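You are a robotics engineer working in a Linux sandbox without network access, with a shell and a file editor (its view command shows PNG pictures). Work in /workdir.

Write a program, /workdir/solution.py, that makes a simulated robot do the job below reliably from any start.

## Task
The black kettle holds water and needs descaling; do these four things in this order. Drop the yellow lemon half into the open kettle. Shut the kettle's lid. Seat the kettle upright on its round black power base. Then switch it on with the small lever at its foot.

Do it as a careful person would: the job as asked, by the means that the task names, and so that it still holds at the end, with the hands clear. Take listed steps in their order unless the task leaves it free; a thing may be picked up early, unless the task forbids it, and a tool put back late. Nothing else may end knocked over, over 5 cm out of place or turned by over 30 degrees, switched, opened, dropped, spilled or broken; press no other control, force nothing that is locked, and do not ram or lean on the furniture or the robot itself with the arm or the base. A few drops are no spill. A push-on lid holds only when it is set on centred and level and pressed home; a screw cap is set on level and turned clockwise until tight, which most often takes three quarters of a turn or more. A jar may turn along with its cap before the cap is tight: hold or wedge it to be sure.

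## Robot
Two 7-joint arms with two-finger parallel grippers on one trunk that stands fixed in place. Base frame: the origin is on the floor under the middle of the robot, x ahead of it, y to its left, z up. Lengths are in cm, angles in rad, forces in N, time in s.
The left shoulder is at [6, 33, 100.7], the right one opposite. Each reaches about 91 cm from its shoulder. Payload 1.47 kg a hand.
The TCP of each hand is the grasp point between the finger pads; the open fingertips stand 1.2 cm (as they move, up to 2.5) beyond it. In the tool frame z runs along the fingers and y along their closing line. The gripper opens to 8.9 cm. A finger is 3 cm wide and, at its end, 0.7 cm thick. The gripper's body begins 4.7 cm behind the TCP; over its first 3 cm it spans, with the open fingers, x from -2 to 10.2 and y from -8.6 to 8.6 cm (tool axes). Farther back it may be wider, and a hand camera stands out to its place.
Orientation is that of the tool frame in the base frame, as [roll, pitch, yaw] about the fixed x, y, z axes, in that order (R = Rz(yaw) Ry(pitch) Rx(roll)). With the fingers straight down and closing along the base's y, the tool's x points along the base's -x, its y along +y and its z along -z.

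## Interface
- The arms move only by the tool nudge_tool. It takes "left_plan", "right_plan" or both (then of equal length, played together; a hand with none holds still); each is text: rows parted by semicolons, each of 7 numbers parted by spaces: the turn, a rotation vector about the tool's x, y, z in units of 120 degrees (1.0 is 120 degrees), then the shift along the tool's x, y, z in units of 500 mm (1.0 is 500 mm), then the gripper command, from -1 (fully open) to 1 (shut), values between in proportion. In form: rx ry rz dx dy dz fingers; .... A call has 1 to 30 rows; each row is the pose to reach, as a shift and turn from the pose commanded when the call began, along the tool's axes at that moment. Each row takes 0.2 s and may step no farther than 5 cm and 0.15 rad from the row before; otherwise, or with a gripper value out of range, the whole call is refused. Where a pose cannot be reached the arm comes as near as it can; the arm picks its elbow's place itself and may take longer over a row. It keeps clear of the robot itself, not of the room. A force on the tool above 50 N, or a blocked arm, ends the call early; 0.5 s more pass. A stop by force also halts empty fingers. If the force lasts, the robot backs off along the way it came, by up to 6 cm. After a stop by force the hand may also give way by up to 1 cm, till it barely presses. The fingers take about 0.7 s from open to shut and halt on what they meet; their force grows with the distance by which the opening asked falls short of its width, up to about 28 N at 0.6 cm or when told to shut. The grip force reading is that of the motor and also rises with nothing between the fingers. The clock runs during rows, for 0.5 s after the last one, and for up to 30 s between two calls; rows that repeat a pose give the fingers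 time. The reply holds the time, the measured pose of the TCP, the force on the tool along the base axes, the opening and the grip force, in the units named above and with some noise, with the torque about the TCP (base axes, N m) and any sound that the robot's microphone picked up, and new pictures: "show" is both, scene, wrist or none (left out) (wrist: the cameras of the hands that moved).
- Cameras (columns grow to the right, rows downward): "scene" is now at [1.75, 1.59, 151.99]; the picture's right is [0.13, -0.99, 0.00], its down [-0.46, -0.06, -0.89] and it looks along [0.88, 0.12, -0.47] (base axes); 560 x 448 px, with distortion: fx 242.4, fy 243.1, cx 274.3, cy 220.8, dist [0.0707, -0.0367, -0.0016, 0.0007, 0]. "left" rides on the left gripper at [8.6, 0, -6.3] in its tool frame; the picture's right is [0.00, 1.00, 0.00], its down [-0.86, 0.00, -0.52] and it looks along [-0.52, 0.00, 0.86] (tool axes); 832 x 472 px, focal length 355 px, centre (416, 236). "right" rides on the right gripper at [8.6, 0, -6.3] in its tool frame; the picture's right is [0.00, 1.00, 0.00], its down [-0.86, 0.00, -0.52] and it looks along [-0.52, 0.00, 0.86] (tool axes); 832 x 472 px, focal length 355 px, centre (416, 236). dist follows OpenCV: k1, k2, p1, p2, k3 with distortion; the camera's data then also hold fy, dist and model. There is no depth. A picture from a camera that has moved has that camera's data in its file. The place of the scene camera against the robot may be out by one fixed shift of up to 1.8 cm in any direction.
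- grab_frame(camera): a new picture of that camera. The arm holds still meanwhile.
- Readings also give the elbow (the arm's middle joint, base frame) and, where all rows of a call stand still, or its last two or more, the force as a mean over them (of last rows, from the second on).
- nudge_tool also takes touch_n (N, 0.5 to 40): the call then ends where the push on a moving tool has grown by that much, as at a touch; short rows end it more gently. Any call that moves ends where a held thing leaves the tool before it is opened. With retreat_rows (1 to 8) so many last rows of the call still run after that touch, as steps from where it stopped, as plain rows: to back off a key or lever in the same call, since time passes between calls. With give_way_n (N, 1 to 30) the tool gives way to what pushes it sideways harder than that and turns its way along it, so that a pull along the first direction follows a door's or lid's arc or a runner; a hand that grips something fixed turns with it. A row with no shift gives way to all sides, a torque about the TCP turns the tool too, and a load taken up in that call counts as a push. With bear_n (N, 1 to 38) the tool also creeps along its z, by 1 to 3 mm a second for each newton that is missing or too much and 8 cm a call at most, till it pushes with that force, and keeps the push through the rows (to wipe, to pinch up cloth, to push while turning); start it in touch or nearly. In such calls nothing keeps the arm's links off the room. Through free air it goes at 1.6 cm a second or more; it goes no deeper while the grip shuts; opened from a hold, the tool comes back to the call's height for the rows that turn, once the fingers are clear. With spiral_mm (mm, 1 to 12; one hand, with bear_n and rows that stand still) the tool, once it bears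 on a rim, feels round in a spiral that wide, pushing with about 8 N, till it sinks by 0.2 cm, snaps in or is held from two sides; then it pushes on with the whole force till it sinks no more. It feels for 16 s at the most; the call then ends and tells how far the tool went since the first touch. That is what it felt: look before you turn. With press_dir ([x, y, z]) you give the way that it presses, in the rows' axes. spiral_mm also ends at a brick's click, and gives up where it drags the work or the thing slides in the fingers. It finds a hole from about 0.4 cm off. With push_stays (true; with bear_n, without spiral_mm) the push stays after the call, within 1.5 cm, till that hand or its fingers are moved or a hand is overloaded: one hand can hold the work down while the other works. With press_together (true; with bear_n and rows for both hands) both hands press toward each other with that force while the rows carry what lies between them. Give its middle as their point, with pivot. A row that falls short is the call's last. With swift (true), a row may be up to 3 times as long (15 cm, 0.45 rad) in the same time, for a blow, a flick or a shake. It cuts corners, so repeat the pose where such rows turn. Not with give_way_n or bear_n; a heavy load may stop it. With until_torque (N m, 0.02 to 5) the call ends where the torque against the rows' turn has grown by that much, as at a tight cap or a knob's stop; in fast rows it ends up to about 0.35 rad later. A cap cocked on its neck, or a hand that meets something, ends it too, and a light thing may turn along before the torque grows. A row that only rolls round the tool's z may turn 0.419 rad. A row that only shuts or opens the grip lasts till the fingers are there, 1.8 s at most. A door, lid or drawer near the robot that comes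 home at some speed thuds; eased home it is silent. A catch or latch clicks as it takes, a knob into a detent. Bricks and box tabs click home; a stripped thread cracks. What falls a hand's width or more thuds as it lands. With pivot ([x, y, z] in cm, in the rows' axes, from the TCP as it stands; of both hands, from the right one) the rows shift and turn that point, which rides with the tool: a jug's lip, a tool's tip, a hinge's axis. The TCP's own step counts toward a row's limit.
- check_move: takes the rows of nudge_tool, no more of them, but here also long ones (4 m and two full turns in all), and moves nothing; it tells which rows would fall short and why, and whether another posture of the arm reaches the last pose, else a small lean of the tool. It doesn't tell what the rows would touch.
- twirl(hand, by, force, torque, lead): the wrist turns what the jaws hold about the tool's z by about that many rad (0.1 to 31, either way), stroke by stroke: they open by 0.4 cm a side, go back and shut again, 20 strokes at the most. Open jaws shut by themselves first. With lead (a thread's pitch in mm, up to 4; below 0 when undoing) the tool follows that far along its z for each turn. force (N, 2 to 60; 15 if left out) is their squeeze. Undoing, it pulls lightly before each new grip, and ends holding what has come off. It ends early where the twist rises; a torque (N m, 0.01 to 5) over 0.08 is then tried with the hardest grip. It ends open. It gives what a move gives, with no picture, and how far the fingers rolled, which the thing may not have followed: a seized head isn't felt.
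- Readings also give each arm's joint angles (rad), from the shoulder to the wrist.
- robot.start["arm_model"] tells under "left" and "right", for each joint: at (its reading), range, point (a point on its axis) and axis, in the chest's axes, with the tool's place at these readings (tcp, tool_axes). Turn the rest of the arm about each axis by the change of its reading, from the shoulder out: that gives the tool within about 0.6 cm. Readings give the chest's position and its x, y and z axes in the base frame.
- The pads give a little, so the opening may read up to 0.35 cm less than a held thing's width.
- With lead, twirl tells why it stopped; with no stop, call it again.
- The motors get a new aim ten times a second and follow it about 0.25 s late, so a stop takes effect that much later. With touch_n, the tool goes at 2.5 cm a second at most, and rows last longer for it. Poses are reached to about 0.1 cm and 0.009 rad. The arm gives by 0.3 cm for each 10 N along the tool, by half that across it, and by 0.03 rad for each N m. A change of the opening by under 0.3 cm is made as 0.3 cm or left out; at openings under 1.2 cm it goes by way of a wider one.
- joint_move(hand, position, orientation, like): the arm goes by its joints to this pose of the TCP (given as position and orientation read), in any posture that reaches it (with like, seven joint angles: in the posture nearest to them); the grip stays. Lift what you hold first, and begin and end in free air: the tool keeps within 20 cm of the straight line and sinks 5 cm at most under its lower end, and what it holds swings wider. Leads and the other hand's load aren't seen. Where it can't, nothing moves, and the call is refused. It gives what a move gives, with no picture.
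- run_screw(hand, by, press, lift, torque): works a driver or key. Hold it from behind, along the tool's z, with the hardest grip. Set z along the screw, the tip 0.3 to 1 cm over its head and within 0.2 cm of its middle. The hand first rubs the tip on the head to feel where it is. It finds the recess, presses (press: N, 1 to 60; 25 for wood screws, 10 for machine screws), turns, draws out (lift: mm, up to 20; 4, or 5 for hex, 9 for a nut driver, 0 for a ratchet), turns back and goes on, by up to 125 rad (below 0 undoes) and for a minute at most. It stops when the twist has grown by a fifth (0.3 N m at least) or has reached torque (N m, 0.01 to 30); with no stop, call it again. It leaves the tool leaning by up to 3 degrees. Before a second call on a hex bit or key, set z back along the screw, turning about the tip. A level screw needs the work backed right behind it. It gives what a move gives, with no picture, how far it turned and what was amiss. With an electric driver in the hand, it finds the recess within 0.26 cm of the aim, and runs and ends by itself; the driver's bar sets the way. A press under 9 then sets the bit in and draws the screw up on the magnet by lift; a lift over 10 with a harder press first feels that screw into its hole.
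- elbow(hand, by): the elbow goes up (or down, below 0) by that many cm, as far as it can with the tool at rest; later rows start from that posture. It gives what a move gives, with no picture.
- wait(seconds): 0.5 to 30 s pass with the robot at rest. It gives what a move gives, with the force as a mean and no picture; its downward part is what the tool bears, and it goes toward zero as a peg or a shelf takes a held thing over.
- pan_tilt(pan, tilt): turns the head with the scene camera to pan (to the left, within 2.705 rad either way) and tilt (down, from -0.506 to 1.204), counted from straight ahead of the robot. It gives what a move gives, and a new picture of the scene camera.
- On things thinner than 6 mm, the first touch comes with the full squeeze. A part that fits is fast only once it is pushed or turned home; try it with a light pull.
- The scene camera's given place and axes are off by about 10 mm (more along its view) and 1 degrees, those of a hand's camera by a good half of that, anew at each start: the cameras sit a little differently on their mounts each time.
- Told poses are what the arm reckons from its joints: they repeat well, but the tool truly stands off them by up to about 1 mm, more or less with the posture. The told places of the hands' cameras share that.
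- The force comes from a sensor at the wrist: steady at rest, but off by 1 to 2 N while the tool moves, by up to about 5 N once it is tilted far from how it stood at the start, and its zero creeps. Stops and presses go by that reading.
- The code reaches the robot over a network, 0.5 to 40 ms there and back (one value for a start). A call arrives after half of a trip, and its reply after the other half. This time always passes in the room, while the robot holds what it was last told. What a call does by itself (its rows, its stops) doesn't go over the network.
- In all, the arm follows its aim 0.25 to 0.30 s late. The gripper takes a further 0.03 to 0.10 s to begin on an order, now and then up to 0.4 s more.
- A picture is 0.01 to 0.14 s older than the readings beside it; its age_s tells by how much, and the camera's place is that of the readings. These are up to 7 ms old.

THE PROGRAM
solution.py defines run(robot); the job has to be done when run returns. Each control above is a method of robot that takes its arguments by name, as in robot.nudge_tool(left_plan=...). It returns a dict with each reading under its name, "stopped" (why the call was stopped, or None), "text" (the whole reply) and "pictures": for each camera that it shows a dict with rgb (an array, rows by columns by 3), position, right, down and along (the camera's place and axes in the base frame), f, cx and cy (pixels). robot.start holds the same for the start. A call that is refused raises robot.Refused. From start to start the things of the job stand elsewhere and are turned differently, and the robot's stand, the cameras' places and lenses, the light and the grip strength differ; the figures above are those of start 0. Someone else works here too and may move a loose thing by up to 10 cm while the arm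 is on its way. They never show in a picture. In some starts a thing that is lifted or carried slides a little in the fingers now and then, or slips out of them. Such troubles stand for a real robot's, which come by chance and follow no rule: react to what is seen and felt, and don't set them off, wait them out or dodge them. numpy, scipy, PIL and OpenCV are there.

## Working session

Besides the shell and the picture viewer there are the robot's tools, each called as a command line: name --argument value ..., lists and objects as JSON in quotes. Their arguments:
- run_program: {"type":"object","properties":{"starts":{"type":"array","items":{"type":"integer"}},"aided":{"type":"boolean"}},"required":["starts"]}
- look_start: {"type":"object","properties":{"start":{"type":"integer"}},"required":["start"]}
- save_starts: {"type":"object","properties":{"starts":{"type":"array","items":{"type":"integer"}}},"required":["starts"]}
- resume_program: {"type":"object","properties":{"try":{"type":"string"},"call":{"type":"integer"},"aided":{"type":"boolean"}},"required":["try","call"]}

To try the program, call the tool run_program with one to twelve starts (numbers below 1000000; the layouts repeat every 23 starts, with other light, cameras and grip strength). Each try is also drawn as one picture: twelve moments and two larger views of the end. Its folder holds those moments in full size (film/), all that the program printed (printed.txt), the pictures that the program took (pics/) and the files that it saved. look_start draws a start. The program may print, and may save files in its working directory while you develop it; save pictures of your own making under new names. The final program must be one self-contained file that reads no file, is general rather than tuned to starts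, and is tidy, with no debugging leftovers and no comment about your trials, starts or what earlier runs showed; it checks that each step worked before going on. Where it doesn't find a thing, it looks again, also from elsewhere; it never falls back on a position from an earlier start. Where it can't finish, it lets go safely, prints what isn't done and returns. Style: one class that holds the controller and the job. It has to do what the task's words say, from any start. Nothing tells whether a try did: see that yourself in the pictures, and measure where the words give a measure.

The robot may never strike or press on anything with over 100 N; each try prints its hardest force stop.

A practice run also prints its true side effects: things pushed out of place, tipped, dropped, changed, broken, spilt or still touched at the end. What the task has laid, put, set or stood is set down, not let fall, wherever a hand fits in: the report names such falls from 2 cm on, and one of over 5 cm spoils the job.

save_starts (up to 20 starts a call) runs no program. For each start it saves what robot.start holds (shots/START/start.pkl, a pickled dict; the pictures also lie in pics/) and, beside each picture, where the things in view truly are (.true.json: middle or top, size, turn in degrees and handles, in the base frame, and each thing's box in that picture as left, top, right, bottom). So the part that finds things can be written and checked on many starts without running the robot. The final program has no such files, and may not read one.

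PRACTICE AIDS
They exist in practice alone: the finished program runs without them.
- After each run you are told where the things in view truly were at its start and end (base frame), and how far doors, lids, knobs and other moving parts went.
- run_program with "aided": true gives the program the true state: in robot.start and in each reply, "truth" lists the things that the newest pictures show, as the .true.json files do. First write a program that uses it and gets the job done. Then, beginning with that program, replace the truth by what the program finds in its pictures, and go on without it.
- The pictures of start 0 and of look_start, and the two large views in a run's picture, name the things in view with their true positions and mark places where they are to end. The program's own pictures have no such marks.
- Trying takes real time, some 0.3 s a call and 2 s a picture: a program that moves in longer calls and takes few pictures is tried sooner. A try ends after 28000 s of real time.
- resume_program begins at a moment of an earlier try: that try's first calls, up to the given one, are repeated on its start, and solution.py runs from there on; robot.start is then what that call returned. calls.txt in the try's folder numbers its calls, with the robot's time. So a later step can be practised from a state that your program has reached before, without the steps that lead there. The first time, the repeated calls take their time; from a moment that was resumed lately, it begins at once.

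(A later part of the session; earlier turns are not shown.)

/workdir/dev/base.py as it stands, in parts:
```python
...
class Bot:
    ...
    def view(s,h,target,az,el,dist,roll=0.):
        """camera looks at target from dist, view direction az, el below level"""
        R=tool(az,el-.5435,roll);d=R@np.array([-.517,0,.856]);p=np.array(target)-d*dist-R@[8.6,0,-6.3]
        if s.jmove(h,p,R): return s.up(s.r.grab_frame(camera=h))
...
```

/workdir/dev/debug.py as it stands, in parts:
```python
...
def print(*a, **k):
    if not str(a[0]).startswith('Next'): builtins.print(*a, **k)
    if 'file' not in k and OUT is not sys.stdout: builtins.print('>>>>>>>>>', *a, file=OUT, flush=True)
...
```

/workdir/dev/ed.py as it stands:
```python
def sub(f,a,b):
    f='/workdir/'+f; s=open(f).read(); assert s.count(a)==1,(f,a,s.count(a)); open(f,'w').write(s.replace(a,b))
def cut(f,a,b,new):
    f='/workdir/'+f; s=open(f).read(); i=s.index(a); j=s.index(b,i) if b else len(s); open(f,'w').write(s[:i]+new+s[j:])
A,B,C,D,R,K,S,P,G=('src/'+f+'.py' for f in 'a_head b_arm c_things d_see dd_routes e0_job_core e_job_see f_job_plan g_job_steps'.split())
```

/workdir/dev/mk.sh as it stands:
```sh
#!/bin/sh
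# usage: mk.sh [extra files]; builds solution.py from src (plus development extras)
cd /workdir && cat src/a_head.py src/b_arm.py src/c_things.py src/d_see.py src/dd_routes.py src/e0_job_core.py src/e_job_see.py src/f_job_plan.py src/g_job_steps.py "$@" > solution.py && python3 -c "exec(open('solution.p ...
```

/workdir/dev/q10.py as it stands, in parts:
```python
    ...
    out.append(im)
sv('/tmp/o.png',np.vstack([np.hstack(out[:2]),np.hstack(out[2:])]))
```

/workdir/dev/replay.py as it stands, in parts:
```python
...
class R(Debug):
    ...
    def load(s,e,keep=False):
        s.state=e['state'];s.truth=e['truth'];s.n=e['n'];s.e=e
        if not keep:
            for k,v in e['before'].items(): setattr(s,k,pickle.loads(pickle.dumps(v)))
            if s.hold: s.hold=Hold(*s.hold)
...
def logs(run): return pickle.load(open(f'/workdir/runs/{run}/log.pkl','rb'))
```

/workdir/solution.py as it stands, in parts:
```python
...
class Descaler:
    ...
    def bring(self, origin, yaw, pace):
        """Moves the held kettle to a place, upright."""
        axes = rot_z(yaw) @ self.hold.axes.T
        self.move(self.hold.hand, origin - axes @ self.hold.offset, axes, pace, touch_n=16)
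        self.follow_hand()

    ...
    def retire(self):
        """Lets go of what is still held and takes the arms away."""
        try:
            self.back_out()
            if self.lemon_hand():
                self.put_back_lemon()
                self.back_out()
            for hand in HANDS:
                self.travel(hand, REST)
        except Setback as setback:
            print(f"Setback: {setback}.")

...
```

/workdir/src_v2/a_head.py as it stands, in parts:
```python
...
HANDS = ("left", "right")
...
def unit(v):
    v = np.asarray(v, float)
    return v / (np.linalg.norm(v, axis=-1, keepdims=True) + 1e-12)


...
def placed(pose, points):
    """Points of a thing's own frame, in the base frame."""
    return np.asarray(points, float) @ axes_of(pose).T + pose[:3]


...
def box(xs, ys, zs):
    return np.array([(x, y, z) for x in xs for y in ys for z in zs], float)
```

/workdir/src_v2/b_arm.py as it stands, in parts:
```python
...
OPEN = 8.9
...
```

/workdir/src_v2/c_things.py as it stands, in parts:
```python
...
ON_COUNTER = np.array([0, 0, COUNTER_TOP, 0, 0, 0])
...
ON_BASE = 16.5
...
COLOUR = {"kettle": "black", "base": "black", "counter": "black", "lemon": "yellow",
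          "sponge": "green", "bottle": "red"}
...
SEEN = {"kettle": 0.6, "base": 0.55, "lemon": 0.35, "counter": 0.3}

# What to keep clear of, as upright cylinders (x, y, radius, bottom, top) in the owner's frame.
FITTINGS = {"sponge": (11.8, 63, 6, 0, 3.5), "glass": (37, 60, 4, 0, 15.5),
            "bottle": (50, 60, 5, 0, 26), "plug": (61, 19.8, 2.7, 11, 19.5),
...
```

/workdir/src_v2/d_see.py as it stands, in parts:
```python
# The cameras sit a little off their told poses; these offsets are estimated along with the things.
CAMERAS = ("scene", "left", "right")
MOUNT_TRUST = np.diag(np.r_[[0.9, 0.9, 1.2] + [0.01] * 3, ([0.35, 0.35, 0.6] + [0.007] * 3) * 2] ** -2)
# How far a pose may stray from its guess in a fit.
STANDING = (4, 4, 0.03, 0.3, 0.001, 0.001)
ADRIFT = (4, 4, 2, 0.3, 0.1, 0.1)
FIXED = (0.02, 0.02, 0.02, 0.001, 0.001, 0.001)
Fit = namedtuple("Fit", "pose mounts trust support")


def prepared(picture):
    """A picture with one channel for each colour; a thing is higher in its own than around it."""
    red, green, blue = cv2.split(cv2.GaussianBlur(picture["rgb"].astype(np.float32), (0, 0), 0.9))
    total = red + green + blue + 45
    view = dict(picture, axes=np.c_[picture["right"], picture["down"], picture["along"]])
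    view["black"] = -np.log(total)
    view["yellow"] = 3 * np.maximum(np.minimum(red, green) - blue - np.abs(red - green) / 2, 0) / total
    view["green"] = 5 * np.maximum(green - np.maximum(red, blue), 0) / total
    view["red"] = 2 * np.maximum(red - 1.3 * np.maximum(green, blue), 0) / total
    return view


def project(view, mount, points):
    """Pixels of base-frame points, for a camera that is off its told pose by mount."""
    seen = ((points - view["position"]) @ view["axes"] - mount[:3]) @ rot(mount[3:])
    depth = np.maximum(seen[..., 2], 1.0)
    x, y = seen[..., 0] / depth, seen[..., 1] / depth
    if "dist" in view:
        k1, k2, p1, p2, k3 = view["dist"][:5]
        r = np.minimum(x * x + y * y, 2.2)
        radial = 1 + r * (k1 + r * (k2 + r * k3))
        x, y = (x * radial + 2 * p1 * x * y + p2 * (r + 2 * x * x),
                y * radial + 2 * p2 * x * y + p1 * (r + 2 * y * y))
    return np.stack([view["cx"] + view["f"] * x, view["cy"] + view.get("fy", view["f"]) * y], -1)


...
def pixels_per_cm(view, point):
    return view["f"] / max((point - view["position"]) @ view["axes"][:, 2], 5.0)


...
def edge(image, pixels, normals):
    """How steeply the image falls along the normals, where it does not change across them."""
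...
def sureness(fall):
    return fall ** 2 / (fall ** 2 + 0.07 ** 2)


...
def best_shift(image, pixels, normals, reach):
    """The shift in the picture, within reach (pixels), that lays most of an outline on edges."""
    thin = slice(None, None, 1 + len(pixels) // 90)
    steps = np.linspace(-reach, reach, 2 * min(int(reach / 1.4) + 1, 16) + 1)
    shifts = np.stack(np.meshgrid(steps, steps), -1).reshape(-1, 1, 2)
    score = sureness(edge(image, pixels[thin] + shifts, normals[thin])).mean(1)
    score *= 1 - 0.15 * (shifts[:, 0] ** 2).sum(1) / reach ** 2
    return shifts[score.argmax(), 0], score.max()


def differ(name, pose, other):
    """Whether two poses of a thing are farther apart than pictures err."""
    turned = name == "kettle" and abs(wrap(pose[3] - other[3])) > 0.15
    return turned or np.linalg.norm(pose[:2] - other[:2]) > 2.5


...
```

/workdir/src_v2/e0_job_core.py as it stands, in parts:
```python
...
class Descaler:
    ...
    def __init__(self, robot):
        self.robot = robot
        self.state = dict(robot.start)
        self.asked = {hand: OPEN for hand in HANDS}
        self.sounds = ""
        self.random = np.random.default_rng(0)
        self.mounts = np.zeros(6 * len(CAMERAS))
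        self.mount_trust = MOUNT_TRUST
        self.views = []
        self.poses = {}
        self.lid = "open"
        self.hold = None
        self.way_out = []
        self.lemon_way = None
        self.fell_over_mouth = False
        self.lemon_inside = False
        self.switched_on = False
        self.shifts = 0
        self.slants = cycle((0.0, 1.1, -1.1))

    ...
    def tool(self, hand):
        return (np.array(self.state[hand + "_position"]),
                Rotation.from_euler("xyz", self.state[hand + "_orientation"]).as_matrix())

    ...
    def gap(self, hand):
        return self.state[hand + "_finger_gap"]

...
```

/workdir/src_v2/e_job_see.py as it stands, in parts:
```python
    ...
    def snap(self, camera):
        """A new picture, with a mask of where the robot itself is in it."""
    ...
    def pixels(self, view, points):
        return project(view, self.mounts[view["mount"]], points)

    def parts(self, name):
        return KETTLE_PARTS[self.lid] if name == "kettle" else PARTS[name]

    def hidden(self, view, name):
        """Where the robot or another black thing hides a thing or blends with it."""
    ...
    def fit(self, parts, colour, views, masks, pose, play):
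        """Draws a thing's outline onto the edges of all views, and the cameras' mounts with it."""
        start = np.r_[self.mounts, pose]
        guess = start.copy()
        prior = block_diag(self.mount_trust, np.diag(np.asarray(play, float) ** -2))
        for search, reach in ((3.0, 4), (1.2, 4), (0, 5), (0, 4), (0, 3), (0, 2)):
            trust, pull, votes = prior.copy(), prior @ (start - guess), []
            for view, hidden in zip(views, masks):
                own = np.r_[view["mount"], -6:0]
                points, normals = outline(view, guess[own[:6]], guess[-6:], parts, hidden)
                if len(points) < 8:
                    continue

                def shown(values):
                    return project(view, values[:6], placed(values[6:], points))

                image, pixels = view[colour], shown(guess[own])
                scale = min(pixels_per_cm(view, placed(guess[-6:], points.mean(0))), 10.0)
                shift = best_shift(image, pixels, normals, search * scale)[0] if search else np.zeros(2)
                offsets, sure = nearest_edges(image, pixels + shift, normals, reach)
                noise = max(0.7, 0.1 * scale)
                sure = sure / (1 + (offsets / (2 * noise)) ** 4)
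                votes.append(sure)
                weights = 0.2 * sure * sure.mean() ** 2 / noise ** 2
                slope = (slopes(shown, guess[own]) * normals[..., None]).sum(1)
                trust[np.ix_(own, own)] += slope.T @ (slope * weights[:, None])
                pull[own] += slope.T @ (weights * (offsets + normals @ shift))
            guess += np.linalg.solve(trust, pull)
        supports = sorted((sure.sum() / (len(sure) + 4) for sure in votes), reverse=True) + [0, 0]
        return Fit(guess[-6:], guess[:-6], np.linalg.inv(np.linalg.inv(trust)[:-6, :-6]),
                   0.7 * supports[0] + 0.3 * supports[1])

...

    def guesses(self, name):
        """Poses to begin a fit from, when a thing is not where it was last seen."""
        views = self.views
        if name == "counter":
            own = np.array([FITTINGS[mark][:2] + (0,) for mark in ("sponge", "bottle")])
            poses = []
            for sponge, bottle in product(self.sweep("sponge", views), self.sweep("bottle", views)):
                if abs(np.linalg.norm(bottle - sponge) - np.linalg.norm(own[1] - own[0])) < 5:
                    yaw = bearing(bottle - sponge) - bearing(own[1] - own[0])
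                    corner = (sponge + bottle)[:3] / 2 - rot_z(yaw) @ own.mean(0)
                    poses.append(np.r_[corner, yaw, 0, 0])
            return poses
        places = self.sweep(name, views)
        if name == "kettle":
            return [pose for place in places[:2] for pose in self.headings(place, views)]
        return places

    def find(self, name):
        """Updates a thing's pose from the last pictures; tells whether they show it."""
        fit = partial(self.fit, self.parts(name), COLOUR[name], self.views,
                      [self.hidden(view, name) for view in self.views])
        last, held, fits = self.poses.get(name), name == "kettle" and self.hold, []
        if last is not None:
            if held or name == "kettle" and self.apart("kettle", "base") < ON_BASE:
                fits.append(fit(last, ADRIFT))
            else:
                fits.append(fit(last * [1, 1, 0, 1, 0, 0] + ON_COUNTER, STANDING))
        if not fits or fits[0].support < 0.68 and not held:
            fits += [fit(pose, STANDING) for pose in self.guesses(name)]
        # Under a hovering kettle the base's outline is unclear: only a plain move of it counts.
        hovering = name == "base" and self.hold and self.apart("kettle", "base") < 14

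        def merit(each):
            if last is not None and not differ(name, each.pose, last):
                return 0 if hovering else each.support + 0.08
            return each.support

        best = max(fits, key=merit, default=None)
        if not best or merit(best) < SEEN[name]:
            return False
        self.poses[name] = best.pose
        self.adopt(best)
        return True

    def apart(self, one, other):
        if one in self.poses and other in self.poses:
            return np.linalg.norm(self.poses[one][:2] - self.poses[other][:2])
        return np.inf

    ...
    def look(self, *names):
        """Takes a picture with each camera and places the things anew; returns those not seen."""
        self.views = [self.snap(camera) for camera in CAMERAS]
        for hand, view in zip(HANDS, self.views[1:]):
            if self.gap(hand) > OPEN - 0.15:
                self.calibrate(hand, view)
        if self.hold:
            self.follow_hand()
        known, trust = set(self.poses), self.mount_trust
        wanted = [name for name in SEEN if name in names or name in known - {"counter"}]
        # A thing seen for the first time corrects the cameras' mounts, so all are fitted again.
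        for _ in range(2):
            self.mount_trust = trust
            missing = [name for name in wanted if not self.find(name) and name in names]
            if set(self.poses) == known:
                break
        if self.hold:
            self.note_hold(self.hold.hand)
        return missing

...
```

```bash
cd /workdir; cat > /tmp/e1.py <<'EOF'
exec(open('/workdir/dev/ed.py').read())
sub(D,'min(int(reach / 1.4) + 1, 16)','min(int(reach / 1.4) + 1, 22)')
sub(S,'''                scale = min(pixels_per_cm(view, placed(guess[-6:], points.mean(0))), 10.0)
                shift = best_shift(image, pixels, normals, search * scale)[0] if search else np.zeros(2)
''','''                scale = min(pixels_per_cm(view, placed(guess[-6:], points.mean(0))), 17.0)
                shift = best_shift(image, pixels, normals, search * scale)[0] if search else np.zeros(2)
''')
sub(S,'noise = max(0.7, 0.1 * scale)','noise = np.clip(0.1 * scale, 0.7, 1.0)')
EOF
python3 /tmp/e1.py; cat > dev/q11.py <<'EOF'
# fingertip calibration over all runs, from zero mounts
import os
exec(open('/workdir/dev/replay.py').read())
FINGERS=[box([-1.46, 1.46], [side * 4.43, side * 5.17], [float(sys.argv[1]), 1.16]) for side in (1,-1)]
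tiles=[]
for run in sorted(os.path.basename(p) for p in glob.glob('/workdir/runs/019*')+glob.glob('/workdir/runs/015*')):
    L=logs(run)
    for k,h in ((1,'left'),(2,'right')):
        line=run+'  '+h[0]; ims=[]
        for e in L:
            s=R(); s.load(e,keep=True); s.sup=[]
            if s.gap(h)<OPEN-.15 or len(ims)>5 or ims and np.linalg.norm(s.tool(h)[0]-last)<3: continue
            v=s.snap(h); ims.append(v['black']); point,axes=s.tool(h); last=point
            left = np.zeros_like(v["robot"]); left[:, :int(v["cx"])] = 1
            f=s.fit([finger @ axes.T for finger in FINGERS], "black", [v, v], [left, 1 - left], np.r_[point, 0, 0, 0], FIXED)
            s.mounts=f.mounts
            d=s.pixels(v,point)-project(v,np.zeros(6),point)
            line+=' %2d(%3.0f %3.0f %4.1f)'%(100*s.sup[-1],*d,s.mounts[6*k+2])
        builtins.print(line)
EOF
python3 dev/q11.py -2
```

```text
015_start0  l 49( -5  16  0.4)
015_start0  r 43( 14  21 -0.1) 45( 21  28  1.0) 43( 22  16  0.9) 42( 14  11 -0.3)
015_start1  l 57( -8  12  0.1)
015_start1  r 61( -7 -12 -0.1)
015_start10  l 56( -9  20  0.3) 68( -3  20  0.3) 62(-10  19  0.3) 57(-10  20  0.3) 52( -8  19  0.3) 56( -9  20  0.3)
015_start10  r 61( 10  12  0.3) 41(  4  13 -0.1) 43(  1  10 -0.1)
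015_start11  l 62( -2   6 -0.3)
015_start11  r 43(  8  11 -0.2) 48( 11  10 -0.3) 47(  9  11 -0.3) 44(  8   8 -0.3)
015_start25  l 62( -6 -23 -0.4) 67( -8 -23 -0.5) 66( -8 -22 -0.4) 60( -8 -23 -0.4)
015_start25  r 43(  5   1 -0.3)
015_start26  l 65(-21 -16 -0.0)
015_start26  r 32(-15  -8 -0.5) 62(-20 -20 -0.2) 65(-18 -21 -0.2) 32(-15  -7 -0.4)
015_start4  l 66(-13  -7 -0.2) 74(-14  -9 -0.2) 74(-13  -8 -0.2) 67(-13  -9 -0.2)
015_start4  r 53( 15   1 -0.3)
015_start5  l 51(-15  47  0.4) 39( -8  45  0.8) 53( -7  50  0.8) 48(-16  46  0.4)
015_start5  r 34(  8  -2 -0.8)
015_start6  l 62( -7  -2 -0.5) 66( -7  -3 -0.5) 65( -7  -2 -0.5) 61( -8  -2 -0.5)
015_start6  r 60(  0 -14  0.2)
015_start7  l 70(-16   9 -0.1) 68(-16  11 -0.2) 66(-16  10 -0.2) 64(-15   8 -0.2)
015_start7  r 56(  9  11 -0.1)
015_start8  l 46( -5 -19 -0.6) 60(-10 -19 -0.9) 49(-11  -2 -0.4) 46( -5 -18 -0.6)
015_start8  r 62(  2  -5 -0.6)
015_start9  l 55(-17 -14 -0.6)
015_start9  r 33( -2 -18 -0.7) 62(  1 -28 -1.1) 33(  4 -11 -0.6) 35( -1  -7 -0.4)
019_start23  l 63( -5   8  0.4)
019_start23  r 57(  3   9 -0.2) 64(  3  10 -0.2) 61(  3  10 -0.1) 56(  4   8 -0.2)
019_start24  l 55(-10   8 -0.3) 66(-11   7 -0.3) 65(-11   8 -0.3) 56(-10   9 -0.2)
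019_start24  r 44(  4  -7 -0.5)
019_start27  l 48(-25  17 -0.3) 76(-13  24  0.6) 76(-11  22  0.5) 48(-26  17 -0.3)
019_start27  r 47( -1   6  0.2)
019_start28  l 32( -3  -5 -1.1) 54( -3 -26 -1.7) 41( -3 -11 -1.3) 31( -2  -5 -1.1) 43( -2  -6 -1.1) 37( -2 -12 -1.3)
019_start28  r 32(  3   2 -0.3) 45(  2  14  0.1) 44(  3  17  0.1)
019_start29  l 61( 14  10 -0.3) 66( 20  15 -0.2) 67( 20  14 -0.1) 63( 14  10 -0.3)
019_start29  r 66(-13  29  1.4)
019_start30  l 40(  3  13 -0.3) 63( 18  17  0.5) 55( 10  14  0.0) 36(  2  10 -0.4)
019_start30  r 55( -1 -14 -0.2)
019_start31  l 40(  0  22  0.2) 59( -1  48  0.8) 38(  7  29  0.7) 46(  1  29  0.4)
019_start31  r 44(  9 -25 -0.7)
019_start32  l 55(-18  16  0.3) 44(-18  15  0.3) 46(-18  15  0.3) 55(-18  16  0.3)
019_start32  r 61( 14  21 -0.7) 67( 14  18 -0.7) 67( 16  18 -0.7) 61( 15  19 -0.7) 65( 13  17 -0.7) 52( 13  19 -0.7)
019_start33  l 56( -6  24  1.0) 62( -9  27  1.0) 62( -5  28  1.0) 56( -6  24  1.0)
019_start33  r 54(-18  -6 -0.5)
019_start34  l 55( 17  13 -0.3)
019_start34  r 44(-14  16  0.4) 68(-19   1  0.5) 66(-17   4  0.7) 40(-15  17  0.3)
019_start48  l 62( -8   8  0.1) 65( -8   2 -0.0) 68( -9   4  0.0) 63(-10   6  0.0)
019_start48  r 41( 13 -14 -0.3)
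019_start49  l 54(  4  26  0.7)
019_start49  r 62( -3  48  0.8) 62( -2  47  0.8) 60( -4  46  0.8) 61( -3  46  0.8)
```

```bash
cd /workdir; cat > dev/q11.py <<'EOF'
# fingertip search over all runs
import os
exec(open('/workdir/dev/replay.py').read())
RING=[(1.46,5.17,-1.0),(1.46,5.17,1.16),(1.46,4.43,1.16),(-1.46,4.43,1.16),(-1.46,4.43,-2.2)]
def search(v):
    # tool frame -> camera frame
    point,axes=v['tool']
    line=np.array(RING); pts=[];tan=[]
    for a,b,n in zip(line,line[1:],(9,5,10,8)):
        sh=(np.arange(n)[:,None]+.5)/n; pts.append(a+(b-a)*sh); tan.append(np.tile(b-a,(n,1)))
    pts=np.vstack(pts);tan=np.vstack(tan)
    P=np.vstack([pts,pts*[1,-1,1]])@axes.T+point; T=np.vstack([tan,-tan*[1,-1,1]])@axes.T
    res=[]
    for d in np.linspace(-2.1,2.1,22):
        m=np.r_[0,0,d,0,0,0]; px=project(v,m,P); n=unit(project(v,m,P+.01*T)-px)[:,::-1]*[-1,1]
        sh,sc=best_shift(v['black'],px,n,50)
        z=(point-v['position'])@v['axes'][:,2]-d
        sc=sureness(edge(v['black'],px+sh,n)).mean()
        res.append((sc,*(-sh*z/v['f']),d))
    return max(res)
for run in sorted(os.path.basename(p) for p in glob.glob('/workdir/runs/019*')+glob.glob('/workdir/runs/015*')):
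    L=logs(run)
    for k,h in ((1,'left'),(2,'right')):
        line=run+'  '+h[0]; ims=[]
        for e in L:
            s=R(); s.load(e,keep=True); s.sup=[]
            if s.gap(h)<OPEN-.15 or len(ims)>5 or ims and np.linalg.norm(s.tool(h)[0]-last)<3: continue
            v=s.snap(h); ims.append(v['black']); point,axes=v['tool']=s.tool(h); last=point
            t=time.time(); r=search(v); t=time.time()-t
            line+=' %2d(%4.1f %4.1f %4.1f)'%(100*r[0],*r[1:])
        builtins.print(line)
builtins.print(t)
EOF
python3 dev/q11.py
```

```text
015_start0  l 52( 0.1  0.3  0.9)
015_start0  r 42(-0.5 -0.0  0.9) 55(-0.5  0.2  1.3) 56(-0.6  0.2  1.3) 42(-0.7  0.1  1.3)
015_start1  l 61( 0.2 -0.3  0.1)
015_start1  r 65( 0.2  0.3 -0.1)
015_start10  l 47( 0.2 -0.4  0.3) 68( 0.1 -0.4  0.3) 61( 0.2 -0.4  0.3) 48( 0.2 -0.4  0.3) 44( 0.2 -0.4  0.3) 50( 0.2 -0.4  0.3)
015_start10  r 63(-0.2 -0.2  0.3) 68(-0.2 -0.2  0.3) 61(-0.2 -0.2  0.3)
015_start11  l 66( 0.1 -0.3 -0.3)
015_start11  r 46(-0.3 -0.4 -0.3) 53(-0.3 -0.5 -0.3) 55(-0.3 -0.4 -0.3) 46(-0.3 -0.4 -0.3)
015_start25  l 62( 0.2  0.5 -0.3) 78( 0.2  0.5 -0.5) 81( 0.2  0.5 -0.5) 61( 0.2  0.5 -0.5)
015_start25  r 47(-0.4  0.2  0.5)
015_start26  l 48( 0.5  0.4 -0.1)
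015_start26  r 53( 0.5  0.5 -0.1) 53( 0.5  0.5 -0.1) 64( 0.5  0.5 -0.1) 48( 0.5  0.5 -0.3)
015_start4  l 51( 0.3  0.1 -0.1) 74( 0.4  0.2 -0.3) 72( 0.4  0.1 -0.1) 53( 0.4  0.2 -0.3)
015_start4  r 44(-0.4 -0.1 -0.3)
015_start5  l 45( 0.2 -1.0  0.7) 56(-0.1 -0.7  1.3) 46(-0.1 -0.7  1.3) 43(-0.0 -0.8  1.3)
015_start5  r 45(-0.2 -0.1 -0.9)
015_start6  l 61( 0.2 -0.2 -0.5) 69( 0.2 -0.1 -0.5) 66( 0.2 -0.1 -0.5) 58( 0.2 -0.1 -0.5)
015_start6  r 64(-0.0  0.4  0.3)
015_start7  l 53( 0.5 -0.3 -0.3) 66( 0.4 -0.4 -0.1) 58( 0.4 -0.3 -0.1) 57( 0.5 -0.3 -0.3)
015_start7  r 42(-0.1 -0.5 -0.5)
015_start8  l 68( 0.3  0.2 -0.9) 83( 0.3  0.2 -0.9) 82( 0.3  0.2 -0.9) 63( 0.3  0.2 -0.9)
015_start8  r 65(-0.1 -0.1 -0.7)
015_start9  l 57( 0.6  0.1 -1.1)
015_start9  r 66(-0.0  0.3 -1.1) 69(-0.0  0.3 -1.1) 81(-0.1  0.3 -1.1) 62(-0.1  0.3 -1.1)
019_start23  l 53( 0.1 -0.0  0.3)
019_start23  r 51(-0.1 -0.3 -0.3) 65(-0.1 -0.3 -0.1) 77(-0.1 -0.3 -0.1) 47(-0.1 -0.3 -0.3)
019_start24  l 59( 0.3 -0.3 -0.3) 75( 0.3 -0.3 -0.3) 75( 0.3 -0.3 -0.3) 59( 0.3 -0.3 -0.3)
019_start24  r 77(-0.1  0.2 -1.1)
019_start27  l 58( 0.3 -0.4  0.5) 79( 0.3 -0.4  0.5) 81( 0.2 -0.4  0.5) 58( 0.3 -0.4  0.5)
019_start27  r 43( 0.2 -0.3 -0.3)
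019_start28  l 60(-0.0 -0.0 -1.9) 80( 0.1  0.1 -1.9) 75( 0.1 -0.1 -1.9) 68(-0.0  0.1 -1.9) 82(-0.0 -0.0 -1.9) 80( 0.1 -0.0 -1.9)
019_start28  r 44(-0.2 -0.2  0.5) 53(-0.1 -0.4  0.1) 46(-0.2 -0.2  0.5)
019_start29  l 60(-0.2 -0.5 -0.9) 55(-0.5 -0.4 -0.1) 57(-0.5 -0.4 -0.1) 58(-0.2 -0.5 -0.9)
019_start29  r 52( 0.3  0.4  1.9)
019_start30  l 50(-0.2 -0.4  0.1) 62(-0.4 -0.2  0.5) 53(-0.2 -0.4  0.1) 46(-0.2 -0.4 -0.1)
019_start30  r 51( 0.1  0.3 -0.3)
019_start31  l 48(-0.0 -0.2  1.1) 56( 0.1 -0.3  1.3) 67( 0.1 -0.3  1.1) 48(-0.0 -0.2  1.1)
019_start31  r 63(-0.3  0.5 -0.7)
019_start32  l 50( 0.4  0.3  0.7) 48( 0.5  0.3  0.7) 46( 0.2  0.4  1.3) 49( 0.5  0.3  0.7)
019_start32  r 49(-0.4 -0.9 -0.7) 64(-0.4 -0.8 -0.7) 67(-0.5 -0.8 -0.7) 50(-0.4 -0.8 -0.7) 54(-0.4 -0.8 -0.7) 39(-0.4 -0.9 -0.7)
019_start33  l 42(-0.1  0.4  1.7) 61( 0.2  0.3  1.3) 65( 0.1  0.3  1.5) 42(-0.1  0.5  1.7)
019_start33  r 65( 0.6 -0.1 -0.7)
019_start34  l 46(-0.3 -0.5 -0.7)
019_start34  r 50( 0.5  0.2  0.5) 47( 0.5  0.1  0.5) 49( 0.5  0.2  0.5) 52( 0.5  0.2  0.5)
019_start48  l 52( 0.2 -0.2  0.1) 61( 0.3 -0.1 -0.1) 63( 0.3 -0.1 -0.1) 50( 0.2 -0.2  0.1)
019_start48  r 46(-0.6  0.5  0.5)
019_start49  l 49( 0.4 -0.6 -0.3)
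019_start49  r 47( 0.1 -0.3  1.3) 50( 0.1 -0.2  1.3) 51( 0.1 -0.2  1.3) 45( 0.1 -0.2  1.1)
0.8308746814727783
```

```bash
cd /workdir; sed -i 's/\[:,::-1\]\*\[-1,1\]/[:,::-1]*[1,-1]/' dev/q11.py; python3 dev/q11.py
```

```text
015_start0  l 51( 0.1  0.3  0.9)
015_start0  r 42(-0.5 -0.1  0.9) 43(-0.5  0.2  1.3) 49(-0.6  0.2  1.3) 39(-0.5 -0.1  0.9)
015_start1  l 70( 0.2 -0.3  0.1)
015_start1  r 59( 0.2  0.3 -0.1)
015_start10  l 50( 0.2 -0.4  0.3) 62( 0.1 -0.4  0.3) 57( 0.2 -0.4  0.3) 52( 0.2 -0.4  0.3) 41( 0.2 -0.4  0.3) 53( 0.2 -0.4  0.3)
015_start10  r 54(-0.2 -0.2  0.3) 60(-0.2 -0.2  0.3) 51(-0.2 -0.2  0.3)
015_start11  l 71( 0.1 -0.3 -0.3)
015_start11  r 41(-0.3 -0.5 -0.3) 46(-0.3 -0.5 -0.3) 49(-0.3 -0.5 -0.3) 42(-0.3 -0.5 -0.3)
015_start25  l 61( 0.2  0.5 -0.3) 71( 0.2  0.5 -0.5) 77( 0.2  0.5 -0.5) 64( 0.2  0.5 -0.5)
015_start25  r 43(-0.5 -0.4 -0.1)
015_start26  l 51( 0.5  0.4 -0.1)
015_start26  r 52( 0.5  0.4 -0.1) 45( 0.5  0.5 -0.1) 48( 0.5  0.5 -0.1) 47( 0.5  0.5 -0.3)
015_start4  l 53( 0.3  0.1 -0.1) 68( 0.4  0.2 -0.3) 63( 0.4  0.1 -0.1) 56( 0.3  0.1 -0.3)
015_start4  r 45(-0.4 -0.1 -0.3)
015_start5  l 43(-0.1 -0.8  1.3) 45(-0.1 -0.7  1.3) 38(-0.1 -0.8  1.3) 40(-0.0 -0.8  1.3)
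015_start5  r 44(-0.4 -0.1 -0.5)
015_start6  l 64( 0.2 -0.2 -0.5) 59( 0.2 -0.1 -0.5) 54( 0.2 -0.1 -0.5) 64( 0.2 -0.2 -0.5)
015_start6  r 62(-0.0  0.4  0.3)
015_start7  l 53( 0.5 -0.3 -0.3) 53( 0.4 -0.4 -0.3) 49( 0.4 -0.3 -0.1) 56( 0.5 -0.3 -0.3)
015_start7  r 42(-0.2 -0.3 -0.1)
015_start8  l 67( 0.3  0.2 -0.9) 76( 0.3  0.2 -0.9) 72( 0.3  0.2 -0.9) 62( 0.2  0.2 -0.9)
015_start8  r 63(-0.1 -0.1 -0.7)
015_start9  l 56( 0.6  0.1 -0.9)
015_start9  r 62(-0.0  0.3 -1.1) 60(-0.0  0.3 -1.1) 76(-0.1  0.3 -1.1) 63(-0.1  0.3 -1.1)
019_start23  l 57( 0.1 -0.0  0.3)
019_start23  r 46(-0.3 -0.6 -0.7) 50(-0.1 -0.4 -0.1) 68(-0.1 -0.3 -0.1) 46(-0.1 -0.3 -0.3)
019_start24  l 70( 0.3 -0.3 -0.3) 68( 0.3 -0.3 -0.3) 67( 0.3 -0.3 -0.3) 60( 0.3 -0.3 -0.3)
019_start24  r 74(-0.1  0.2 -1.1)
019_start27  l 62( 0.3 -0.4  0.5) 75( 0.3 -0.4  0.5) 75( 0.2 -0.4  0.5) 62( 0.3 -0.4  0.5)
019_start27  r 46(-0.0 -0.1  0.3)
019_start28  l 61( 0.1 -0.0 -1.9) 69( 0.1 -0.0 -1.9) 66( 0.1 -0.1 -1.9) 70(-0.0  0.1 -1.9) 75(-0.0 -0.0 -1.9) 71( 0.1 -0.0 -1.9)
019_start28  r 44(-0.2 -0.2  0.5) 50(-0.2 -0.2  0.5) 47(-0.2 -0.2  0.5)
019_start29  l 60(-0.2 -0.5 -0.9) 44(-0.5 -0.4 -0.1) 46(-0.5 -0.4 -0.1) 58(-0.1 -0.5 -0.9)
019_start29  r 45( 0.9 -0.1  0.3)
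019_start30  l 46(-0.5 -0.3  0.7) 53(-0.4 -0.2  0.5) 45(-0.2 -0.4  0.1) 47(-0.2 -0.4 -0.1)
019_start30  r 54(-0.0  0.3 -0.3)
019_start31  l 48(-0.0 -0.2  1.1) 47(-0.0 -0.2  1.1) 58( 0.1 -0.3  1.1) 46(-0.0 -0.2  1.1)
019_start31  r 62(-0.3  0.5 -0.7)
019_start32  l 52( 0.4  0.3  0.7) 41( 0.2  0.4  1.3) 41( 1.1 -0.3 -0.9) 50( 0.5  0.3  0.7)
019_start32  r 53(-0.4 -0.9 -0.7) 58(-0.4 -0.8 -0.7) 62(-0.5 -0.8 -0.7) 54(-0.4 -0.8 -0.7) 58(-0.4 -0.8 -0.7) 36(-0.1 -1.1 -1.3)
019_start33  l 42( 0.1  0.3  1.3) 55( 0.2  0.3  1.3) 57( 0.1  0.3  1.5) 40( 0.2 -0.2  0.9)
019_start33  r 60( 0.6 -0.1 -0.7)
019_start34  l 45(-0.5 -0.6 -0.3)
019_start34  r 54( 0.5  0.2  0.5) 41( 0.4  0.2  0.7) 44( 0.5  0.2  0.5) 51( 0.5  0.2  0.5)
019_start48  l 55( 0.3 -0.1 -0.1) 55( 0.3 -0.1 -0.1) 58( 0.3 -0.1 -0.1) 53( 0.3 -0.1 -0.1)
019_start48  r 44(-0.6  0.5  0.5)
019_start49  l 45( 0.5 -0.5 -0.5)
019_start49  r 42( 0.1 -0.3  1.1) 43( 0.1 -0.2  1.3) 40( 0.1 -0.2  1.3) 42( 0.1 -0.3  1.1)
1.0201129913330078
```

```bash
cd /workdir; sed -i 's/\[:,::-1\]\*\[1,-1\]/[:,::-1]*[-1,1]/' dev/q11.py; python3 - <<'EOF'
src=open('/workdir/dev/q11.py').read()
exec(src[:src.index("for run in sorted")])
out=[]
for run,n,h in (('019_start24',21,'left'),('015_start8',21,'left'),('019_start29',21,'left'),('019_start32',21,'right')):
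    L=logs(run); e=L[2]; s=R(); s.load(e,keep=True); v=s.snap(h); point,axes=v['tool']=s.tool(h); r=search(v); builtins.print(r)
    im=cv2.resize((255*(v['rgb']/255.)**.5).astype('uint8'),None,fx=3,fy=3,interpolation=cv2.INTER_CUBIC)
    line=np.array(RING); pts=np.vstack([a+(b-a)*np.linspace(0,1,8)[:,None] for a,b in zip(line,line[1:])])
    for p in project(v,np.r_[r[1:],0,0,0],np.vstack([pts,pts*[1,-1,1]])@axes.T+point): cv2.circle(im,(int(3*p[0]+1.5),int(3*p[1]+1.5)),2,(0,255,0),-1)
    out.append(np.hstack([im[800:,400:900],im[800:,-900:-400]])[:600])
sv('/tmp/o.png',np.vstack([np.hstack(out[:2]),np.hstack(out[2:])]))
EOF
```

```text
(np.float32(0.7537541), np.float64(0.3259063715704342), np.float64(-0.32590637157043434), np.float64(-0.30000000000000004))
(np.float32(0.820639), np.float64(0.2738079954954954), np.float64(0.2053559966216215), np.float64(-0.8999999999999999))
(np.float32(0.5719063), np.float64(-0.5100946969696969), np.float64(-0.38257102272727267), np.float64(-0.10000000000000009))
(np.float32(0.67478424), np.float64(-0.47102867782555286), np.float64(-0.8074777334152331), np.float64(-0.7))
```

View /tmp/o.png

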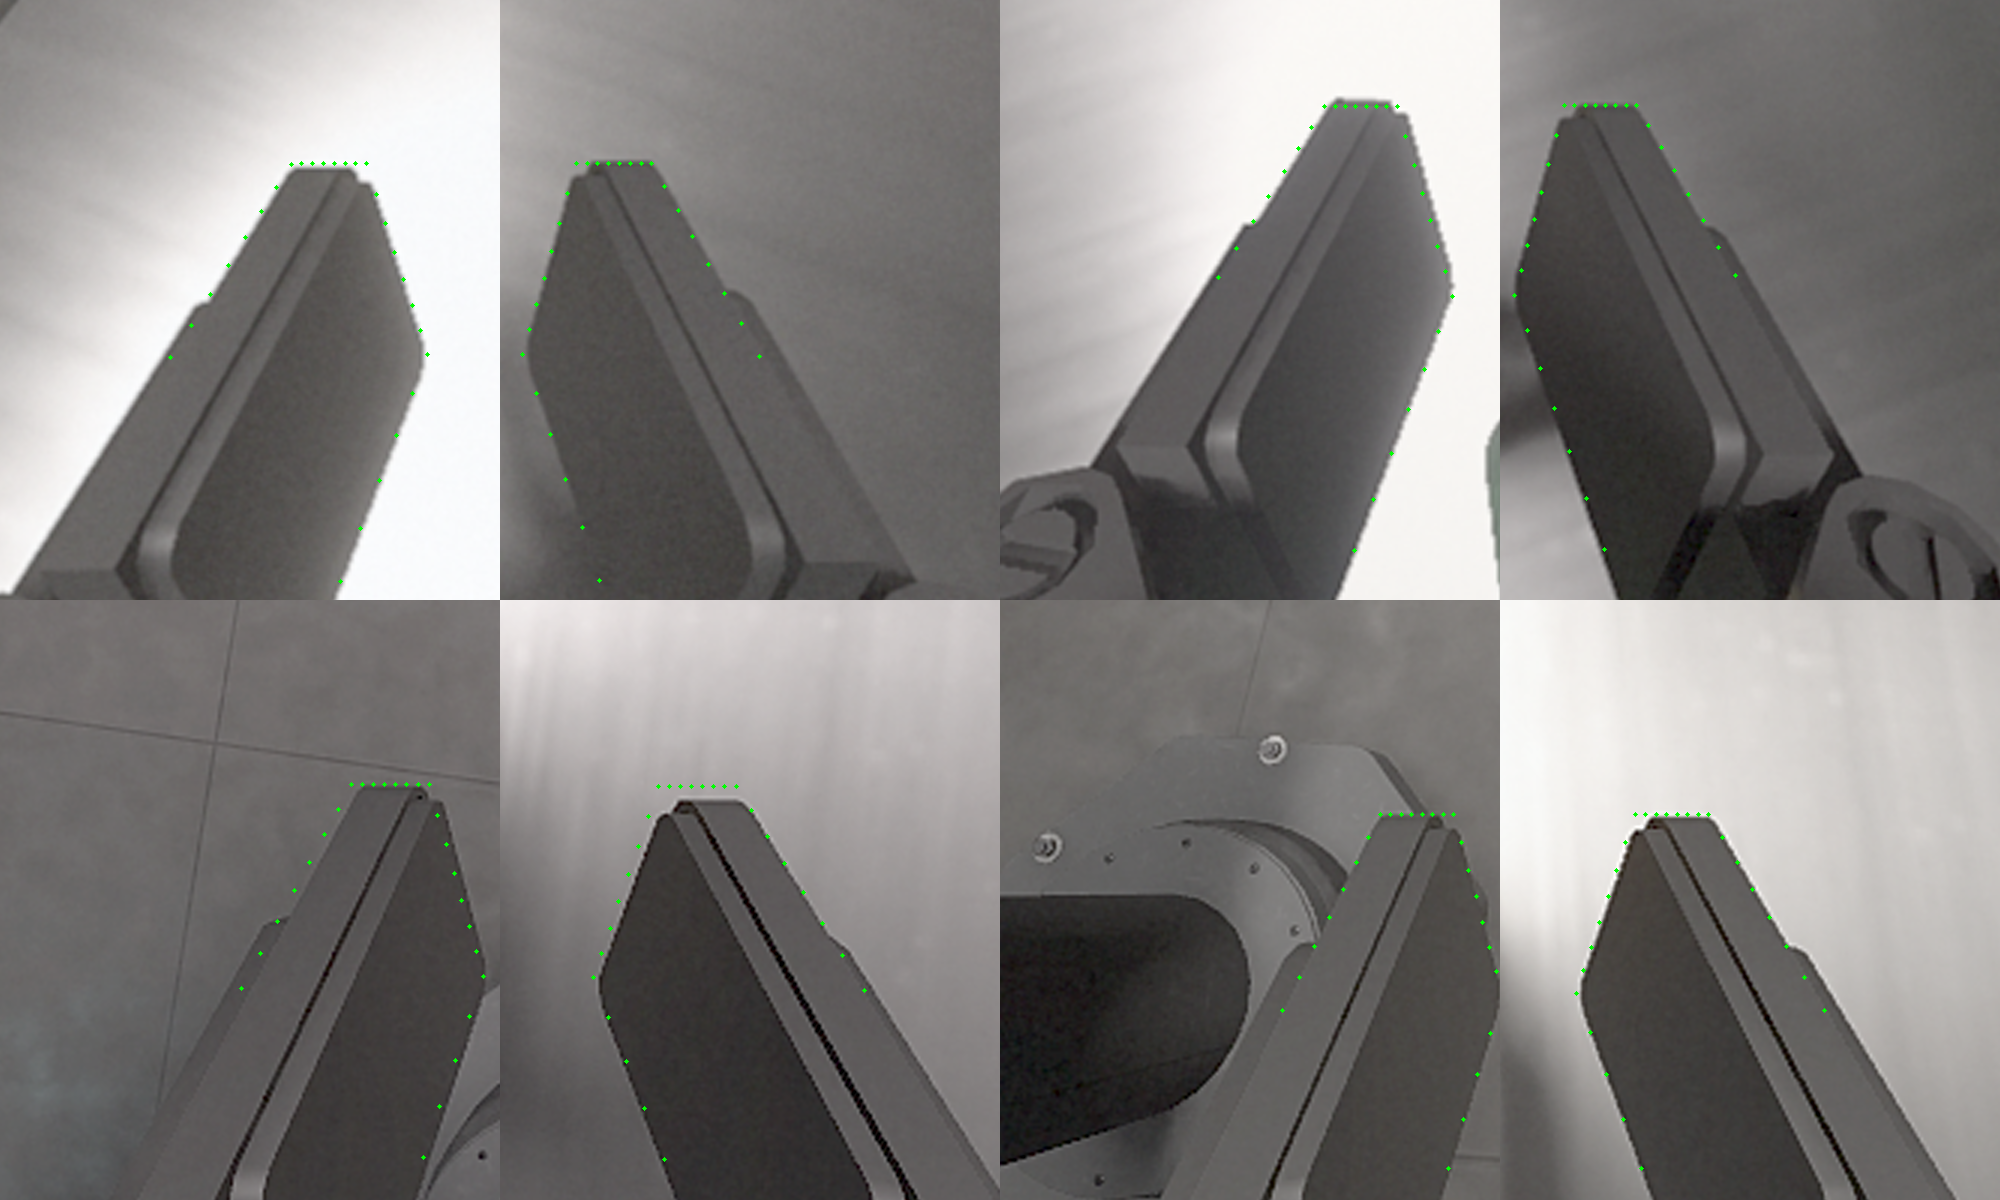

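```bash
cd /workdir; cp src_v2/*.py src/; cat > /tmp/e2.py <<'EOF'
exec(open('/workdir/dev/ed.py').read())
cut(D,'# The cameras sit','def prepared','''# The cameras sit a little off their told poses; these offsets are estimated along with the things.
CAMERAS = ("scene", "left", "right")
MOUNT_PLAY = np.r_[[0.8, 0.8, 1.5] + [0.011] * 3, ([0.4, 0.4, 0.9] + [0.007] * 3) * 2]
MOUNT_TRUST = np.diag(MOUNT_PLAY ** -2)
# How far a pose may stray from its guess in a fit.
STANDING = np.diag([4, 4, 0.03, 0.3, 0.001, 0.001])
ADRIFT = np.diag([4, 4, 2, 0.3, 0.1, 0.1])
# The outline of an open finger's tip as its own camera sees it, in the tool's frame.
FINGERTIP = np.array([(1.46, 5.17, -0.3), (1.46, 5.17, 1.16), (1.46, 4.6, 1.16),
                      (1.2, 4.43, 1.16), (-1.46, 4.43, 1.16), (-1.46, 4.43, -1.8)])
Fit = namedtuple("Fit", "pose support trust pull")


''')
sub(D,'min(int(reach / 1.4) + 1, 16)','min(int(reach / 1.4) + 1, 18)')
sub(D,'''def differ(''','''def camera_offset(view, point, axes):
    """How sure a hand's camera is of its open fingertips, and the shift of it that suits them."""
    corners = np.stack([FINGERTIP, FINGERTIP[::-1] * [1, -1, 1]])
    counts = np.array([[7, 4, 0, 10, 8], [8, 10, 0, 4, 7]])
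    own = np.vstack([np.linspace(a, b, 2 * count + 1)[1::2] for finger, row in zip(corners, counts)
                     for a, b, count in zip(finger, finger[1:], row)])
    sides = np.repeat(np.diff(corners, axis=1).reshape(-1, 3), counts.ravel(), 0)
    found = []
    for depth in np.linspace(-2.2, 2.2, 23):
        pixels, beside = (project(view, np.r_[0, 0, depth, 0, 0, 0], point + each @ axes.T)
                          for each in (own, own + 0.01 * sides))
        normals = unit(beside - pixels)[:, ::-1] * [-1, 1]
        shift, score = best_shift(view["black"], pixels, normals, 38)
        distance = (point - view["position"]) @ view["axes"][:, 2] - depth
        found.append((score, *-shift * distance / view["f"], depth))
    return max(found)[0], np.array(max(found)[1:])


def pinched(lever):
    """How far a held thing may stray: it swings about the fingers, and slides mainly downward."""
    swings = np.eye(3)[[2, 0, 1]]
    play = np.diag([0.25, 0.25, 0.8, 0.05, 0.05, 0.05])
    play[:3, 3:] = 0.05 * np.cross(swings, lever).T
    return play


def differ(''')
sub(S,'np.diag(np.asarray(play, float) ** -2))','np.linalg.inv(play @ play.T))')
cut(S,'''        return Fit(guess[-6:]''','    def guesses','''        trust = np.linalg.inv(np.linalg.inv(trust)[:-6, :-6])
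        return Fit(guess[-6:], 0.7 * supports[0] + 0.3 * supports[1], trust - self.mount_trust,
                   trust @ guess[:-6] - self.mount_trust @ self.mounts)

    def adopt(self, sight, trust, pull):
        """Keeps what a sight tells of the cameras' mounts, in place of an earlier one like it."""
        self.sights[sight] = trust, pull
        trusts, pulls = zip(*self.sights.values())
        self.mount_trust = MOUNT_TRUST + sum(trusts)
        self.mounts = np.linalg.solve(self.mount_trust, sum(pulls))

    def calibrate(self, hand, view):
        """Places a hand's camera by the clearest sight of its own open fingertips."""
        point, axes = self.tool(hand)
        score, offset = camera_offset(view, point, axes)
        if score > self.fingers_seen[hand]:
            self.fingers_seen[hand] = score
            slope = np.zeros((3, len(self.mounts)))
            tip = (point - view["position"]) @ view["axes"]
            slope[:, view["mount"]] = np.c_[np.eye(3), np.cross(np.eye(3), tip).T]
            weighted = slope.T / (np.array([0.07, 0.07, 0.15]) * (1 if score > 0.53 else 3)) ** 2
            self.adopt(hand, weighted @ slope, weighted @ offset)

''')
cut(S,'''        fit = partial(self.fit''','    def apart','''        last, held, fits = self.poses.get(name), name == "kettle" and self.hold, []
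        if name == "base" and self.hold and self.apart("kettle", "base") < 14:
            return False
        fit = partial(self.fit, self.parts(name), COLOUR[name], self.views,
                      [self.hidden(view, name) for view in self.views])
        if held:
            fits.append(fit(last, pinched(last[:3] - self.tool(self.hold.hand)[0])))
        elif name == "kettle" and self.apart("kettle", "base") < ON_BASE:
            fits.append(fit(last, ADRIFT))
        elif last is not None:
            fits.append(fit(last * [1, 1, 0, 1, 0, 0] + ON_COUNTER, STANDING))
        if not fits or fits[0].support < 0.68 and not held:
            fits += [fit(pose, STANDING) for pose in self.guesses(name)]

        def merit(each):
            return each.support + 0.08 * (last is not None and not differ(name, each.pose, last))

        best = max(fits, key=merit, default=None)
        if not best or merit(best) < SEEN[name]:
            return False
        self.poses[name] = best.pose
        vantage = np.round([view["position"] / 6 for view in self.views]).astype(int).tobytes()
        self.adopt((name, vantage), TELLING[name] * best.trust, TELLING[name] * best.pull)
        return True

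''')
sub(C,'''
# What to keep''','''# How much each thing's outline counts for placing the cameras.
TELLING = {"kettle": 0.5, "base": 0.1, "lemon": 0.5, "counter": 0.1}

# What to keep''')
sub(S,'if self.gap(hand) > OPEN - 0.15:','if self.gap(hand) > OPEN - 0.15 and self.fingers_seen[hand] < 0.62:')
sub(S,'known, trust = set(self.poses), self.mount_trust','known = set(self.poses)')
sub(S,'            self.mount_trust = trust\n','')
sub(K,'        self.views = []\n','        self.sights = {}\n        self.fingers_seen = {hand: 0.42 for hand in HANDS}\n        self.views = []\n')
EOF
python3 /tmp/e2.py; timeout 575 python3 dev/regress.py v3
```

```text
lemon near       n= 25 med 0.10 p90 0.24 | 0.56@19/28:87 0.28@19/33:71 0.25@15/0:22 0.21@19/24:22
lemon gate       n= 25 med 0.14 p90 0.26 | 0.49@19/28:83 0.27@19/29:21 0.26@15/5:20 0.26@19/24:18
kettle first     n= 24 med 0.25 p90 0.38 | 0.65@19/33:12 0.41@19/24:12 0.38@19/23:12 0.38@19/30:15
kettle approach  n=252 med 0.15 p90 0.40 | 1.08@15/10:210 1.01@15/10:206 0.95@15/10:310 0.95@15/10:306
kettle yaw       n=252 med 0.01 p90 0.01 | 0.03@19/33:248 0.03@15/8:134 0.02@19/30:103 0.02@19/33:244
kettle survey    n=142 med 0.20 p90 0.48 | 1.04@19/31:128 1.04@15/10:195 0.94@15/10:295 0.85@15/10:347
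kettle held      n=133 med 0.24 p90 0.56 | 0.89@19/30:80 0.74@15/10:222 0.73@15/10:372 0.70@19/34:427
kettle hover     n= 43 med 0.26 p90 0.60 | 0.74@15/10:222 0.73@15/10:372 0.67@19/33:201 0.66@19/33:217
base survey      n=142 med 0.18 p90 0.35 | 0.55@19/33:12 0.53@15/5:14 0.48@19/27:15 0.46@19/24:12
base hover       n= 43 med 0.16 p90 0.27 | 0.53@15/4:102 0.38@19/49:157 0.37@19/34:123 0.35@15/0:105
rel hover        n= 43 med 0.31 p90 0.59 | 0.76@19/33:201 0.70@15/10:372 0.64@19/49:157 0.62@15/10:222
rel seated       n= 47 med 0.26 p90 0.88 | 1.05@15/10:195 0.98@15/10:295 0.90@15/10:347 0.89@15/10:245
missed [('019_start32', 65, ['lemon']), ('019_start32', 75, ['lemon']), ('019_start32', 83, ['lemon']), ('019_start32', 91, ['lemon'])] time 281
```

```bash
cd /workdir; python3 - <<'EOF'
exec(open('/workdir/dev/ed.py').read())
sub(G,'touch_n=16','touch_n=21')
sub(G,'''                step()
            except Setback as setback:''','''                step()
            except (Setback, ValueError) as setback:''')
EOF
dev/mk.sh; awk 'length>100{print FILENAME": "FNR": "length}' src/*.py; python3 -m pyflakes solution.py 2>&1 | head; python3 - <<'EOF'
import ast,re,collections
s=open('/workdir/solution.py').read(); t=ast.parse(s)
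names=[n.name for n in ast.walk(t) if isinstance(n,ast.FunctionDef)]+[x.id for n in t.body if isinstance(n,ast.Assign) for x in n.targets if isinstance(x,ast.Name)]
print([n for n in names if len(re.findall(r'\b'+n+r'\b',s))<2])
EOF
grep -h "left the tool" runs/01[1359]*/trace.txt | cut -c1-120; grep -l "left the tool" runs/01*/trace.txt; grep -h ">>>>>>>>> Setback" runs/01[59]*/trace.txt | cut -c1-90 | sort | uniq -c
```

```text
1403 solution.py
src/d_see.py: 20: 103
src/e_job_see.py: 92: 104
src/e_job_see.py: 176: 103
src/e_job_see.py: 244: 106
src/e_job_see.py: 250: 104
python3.13: No module named pyflakes
['__init__']
 28    37 STOP stopped in row 3 (left hand): the held thing left the tool; the commanded pose is now the  [-1.1, 0.1, 0.
>>>>>>>>> Setback: stopped in row 3 (left hand): the held thing left the tool; the commanded pose is now the measured on
 53    66 STOP stopped (left hand): the held thing left the tool; the commanded pose is now the measured  [-0.8, -3.9, 3
>>>>>>>>> Setback: stopped (left hand): the held thing left the tool; the commanded pose is now the measured one.
runs/019_start28/trace.txt
      1 >>>>>>>>> Setback: stopped (left hand): the held thing left the tool; the commanded pose i
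      1 >>>>>>>>> Setback: stopped in row 3 (left hand): the held thing left the tool; the command
      1 >>>>>>>>> Setback: stopped in row 4 (right hand): the force on the tool changed by as much
      1 >>>>>>>>> Setback: stopped in row 8 (right hand): the force on the tool changed by as much
```

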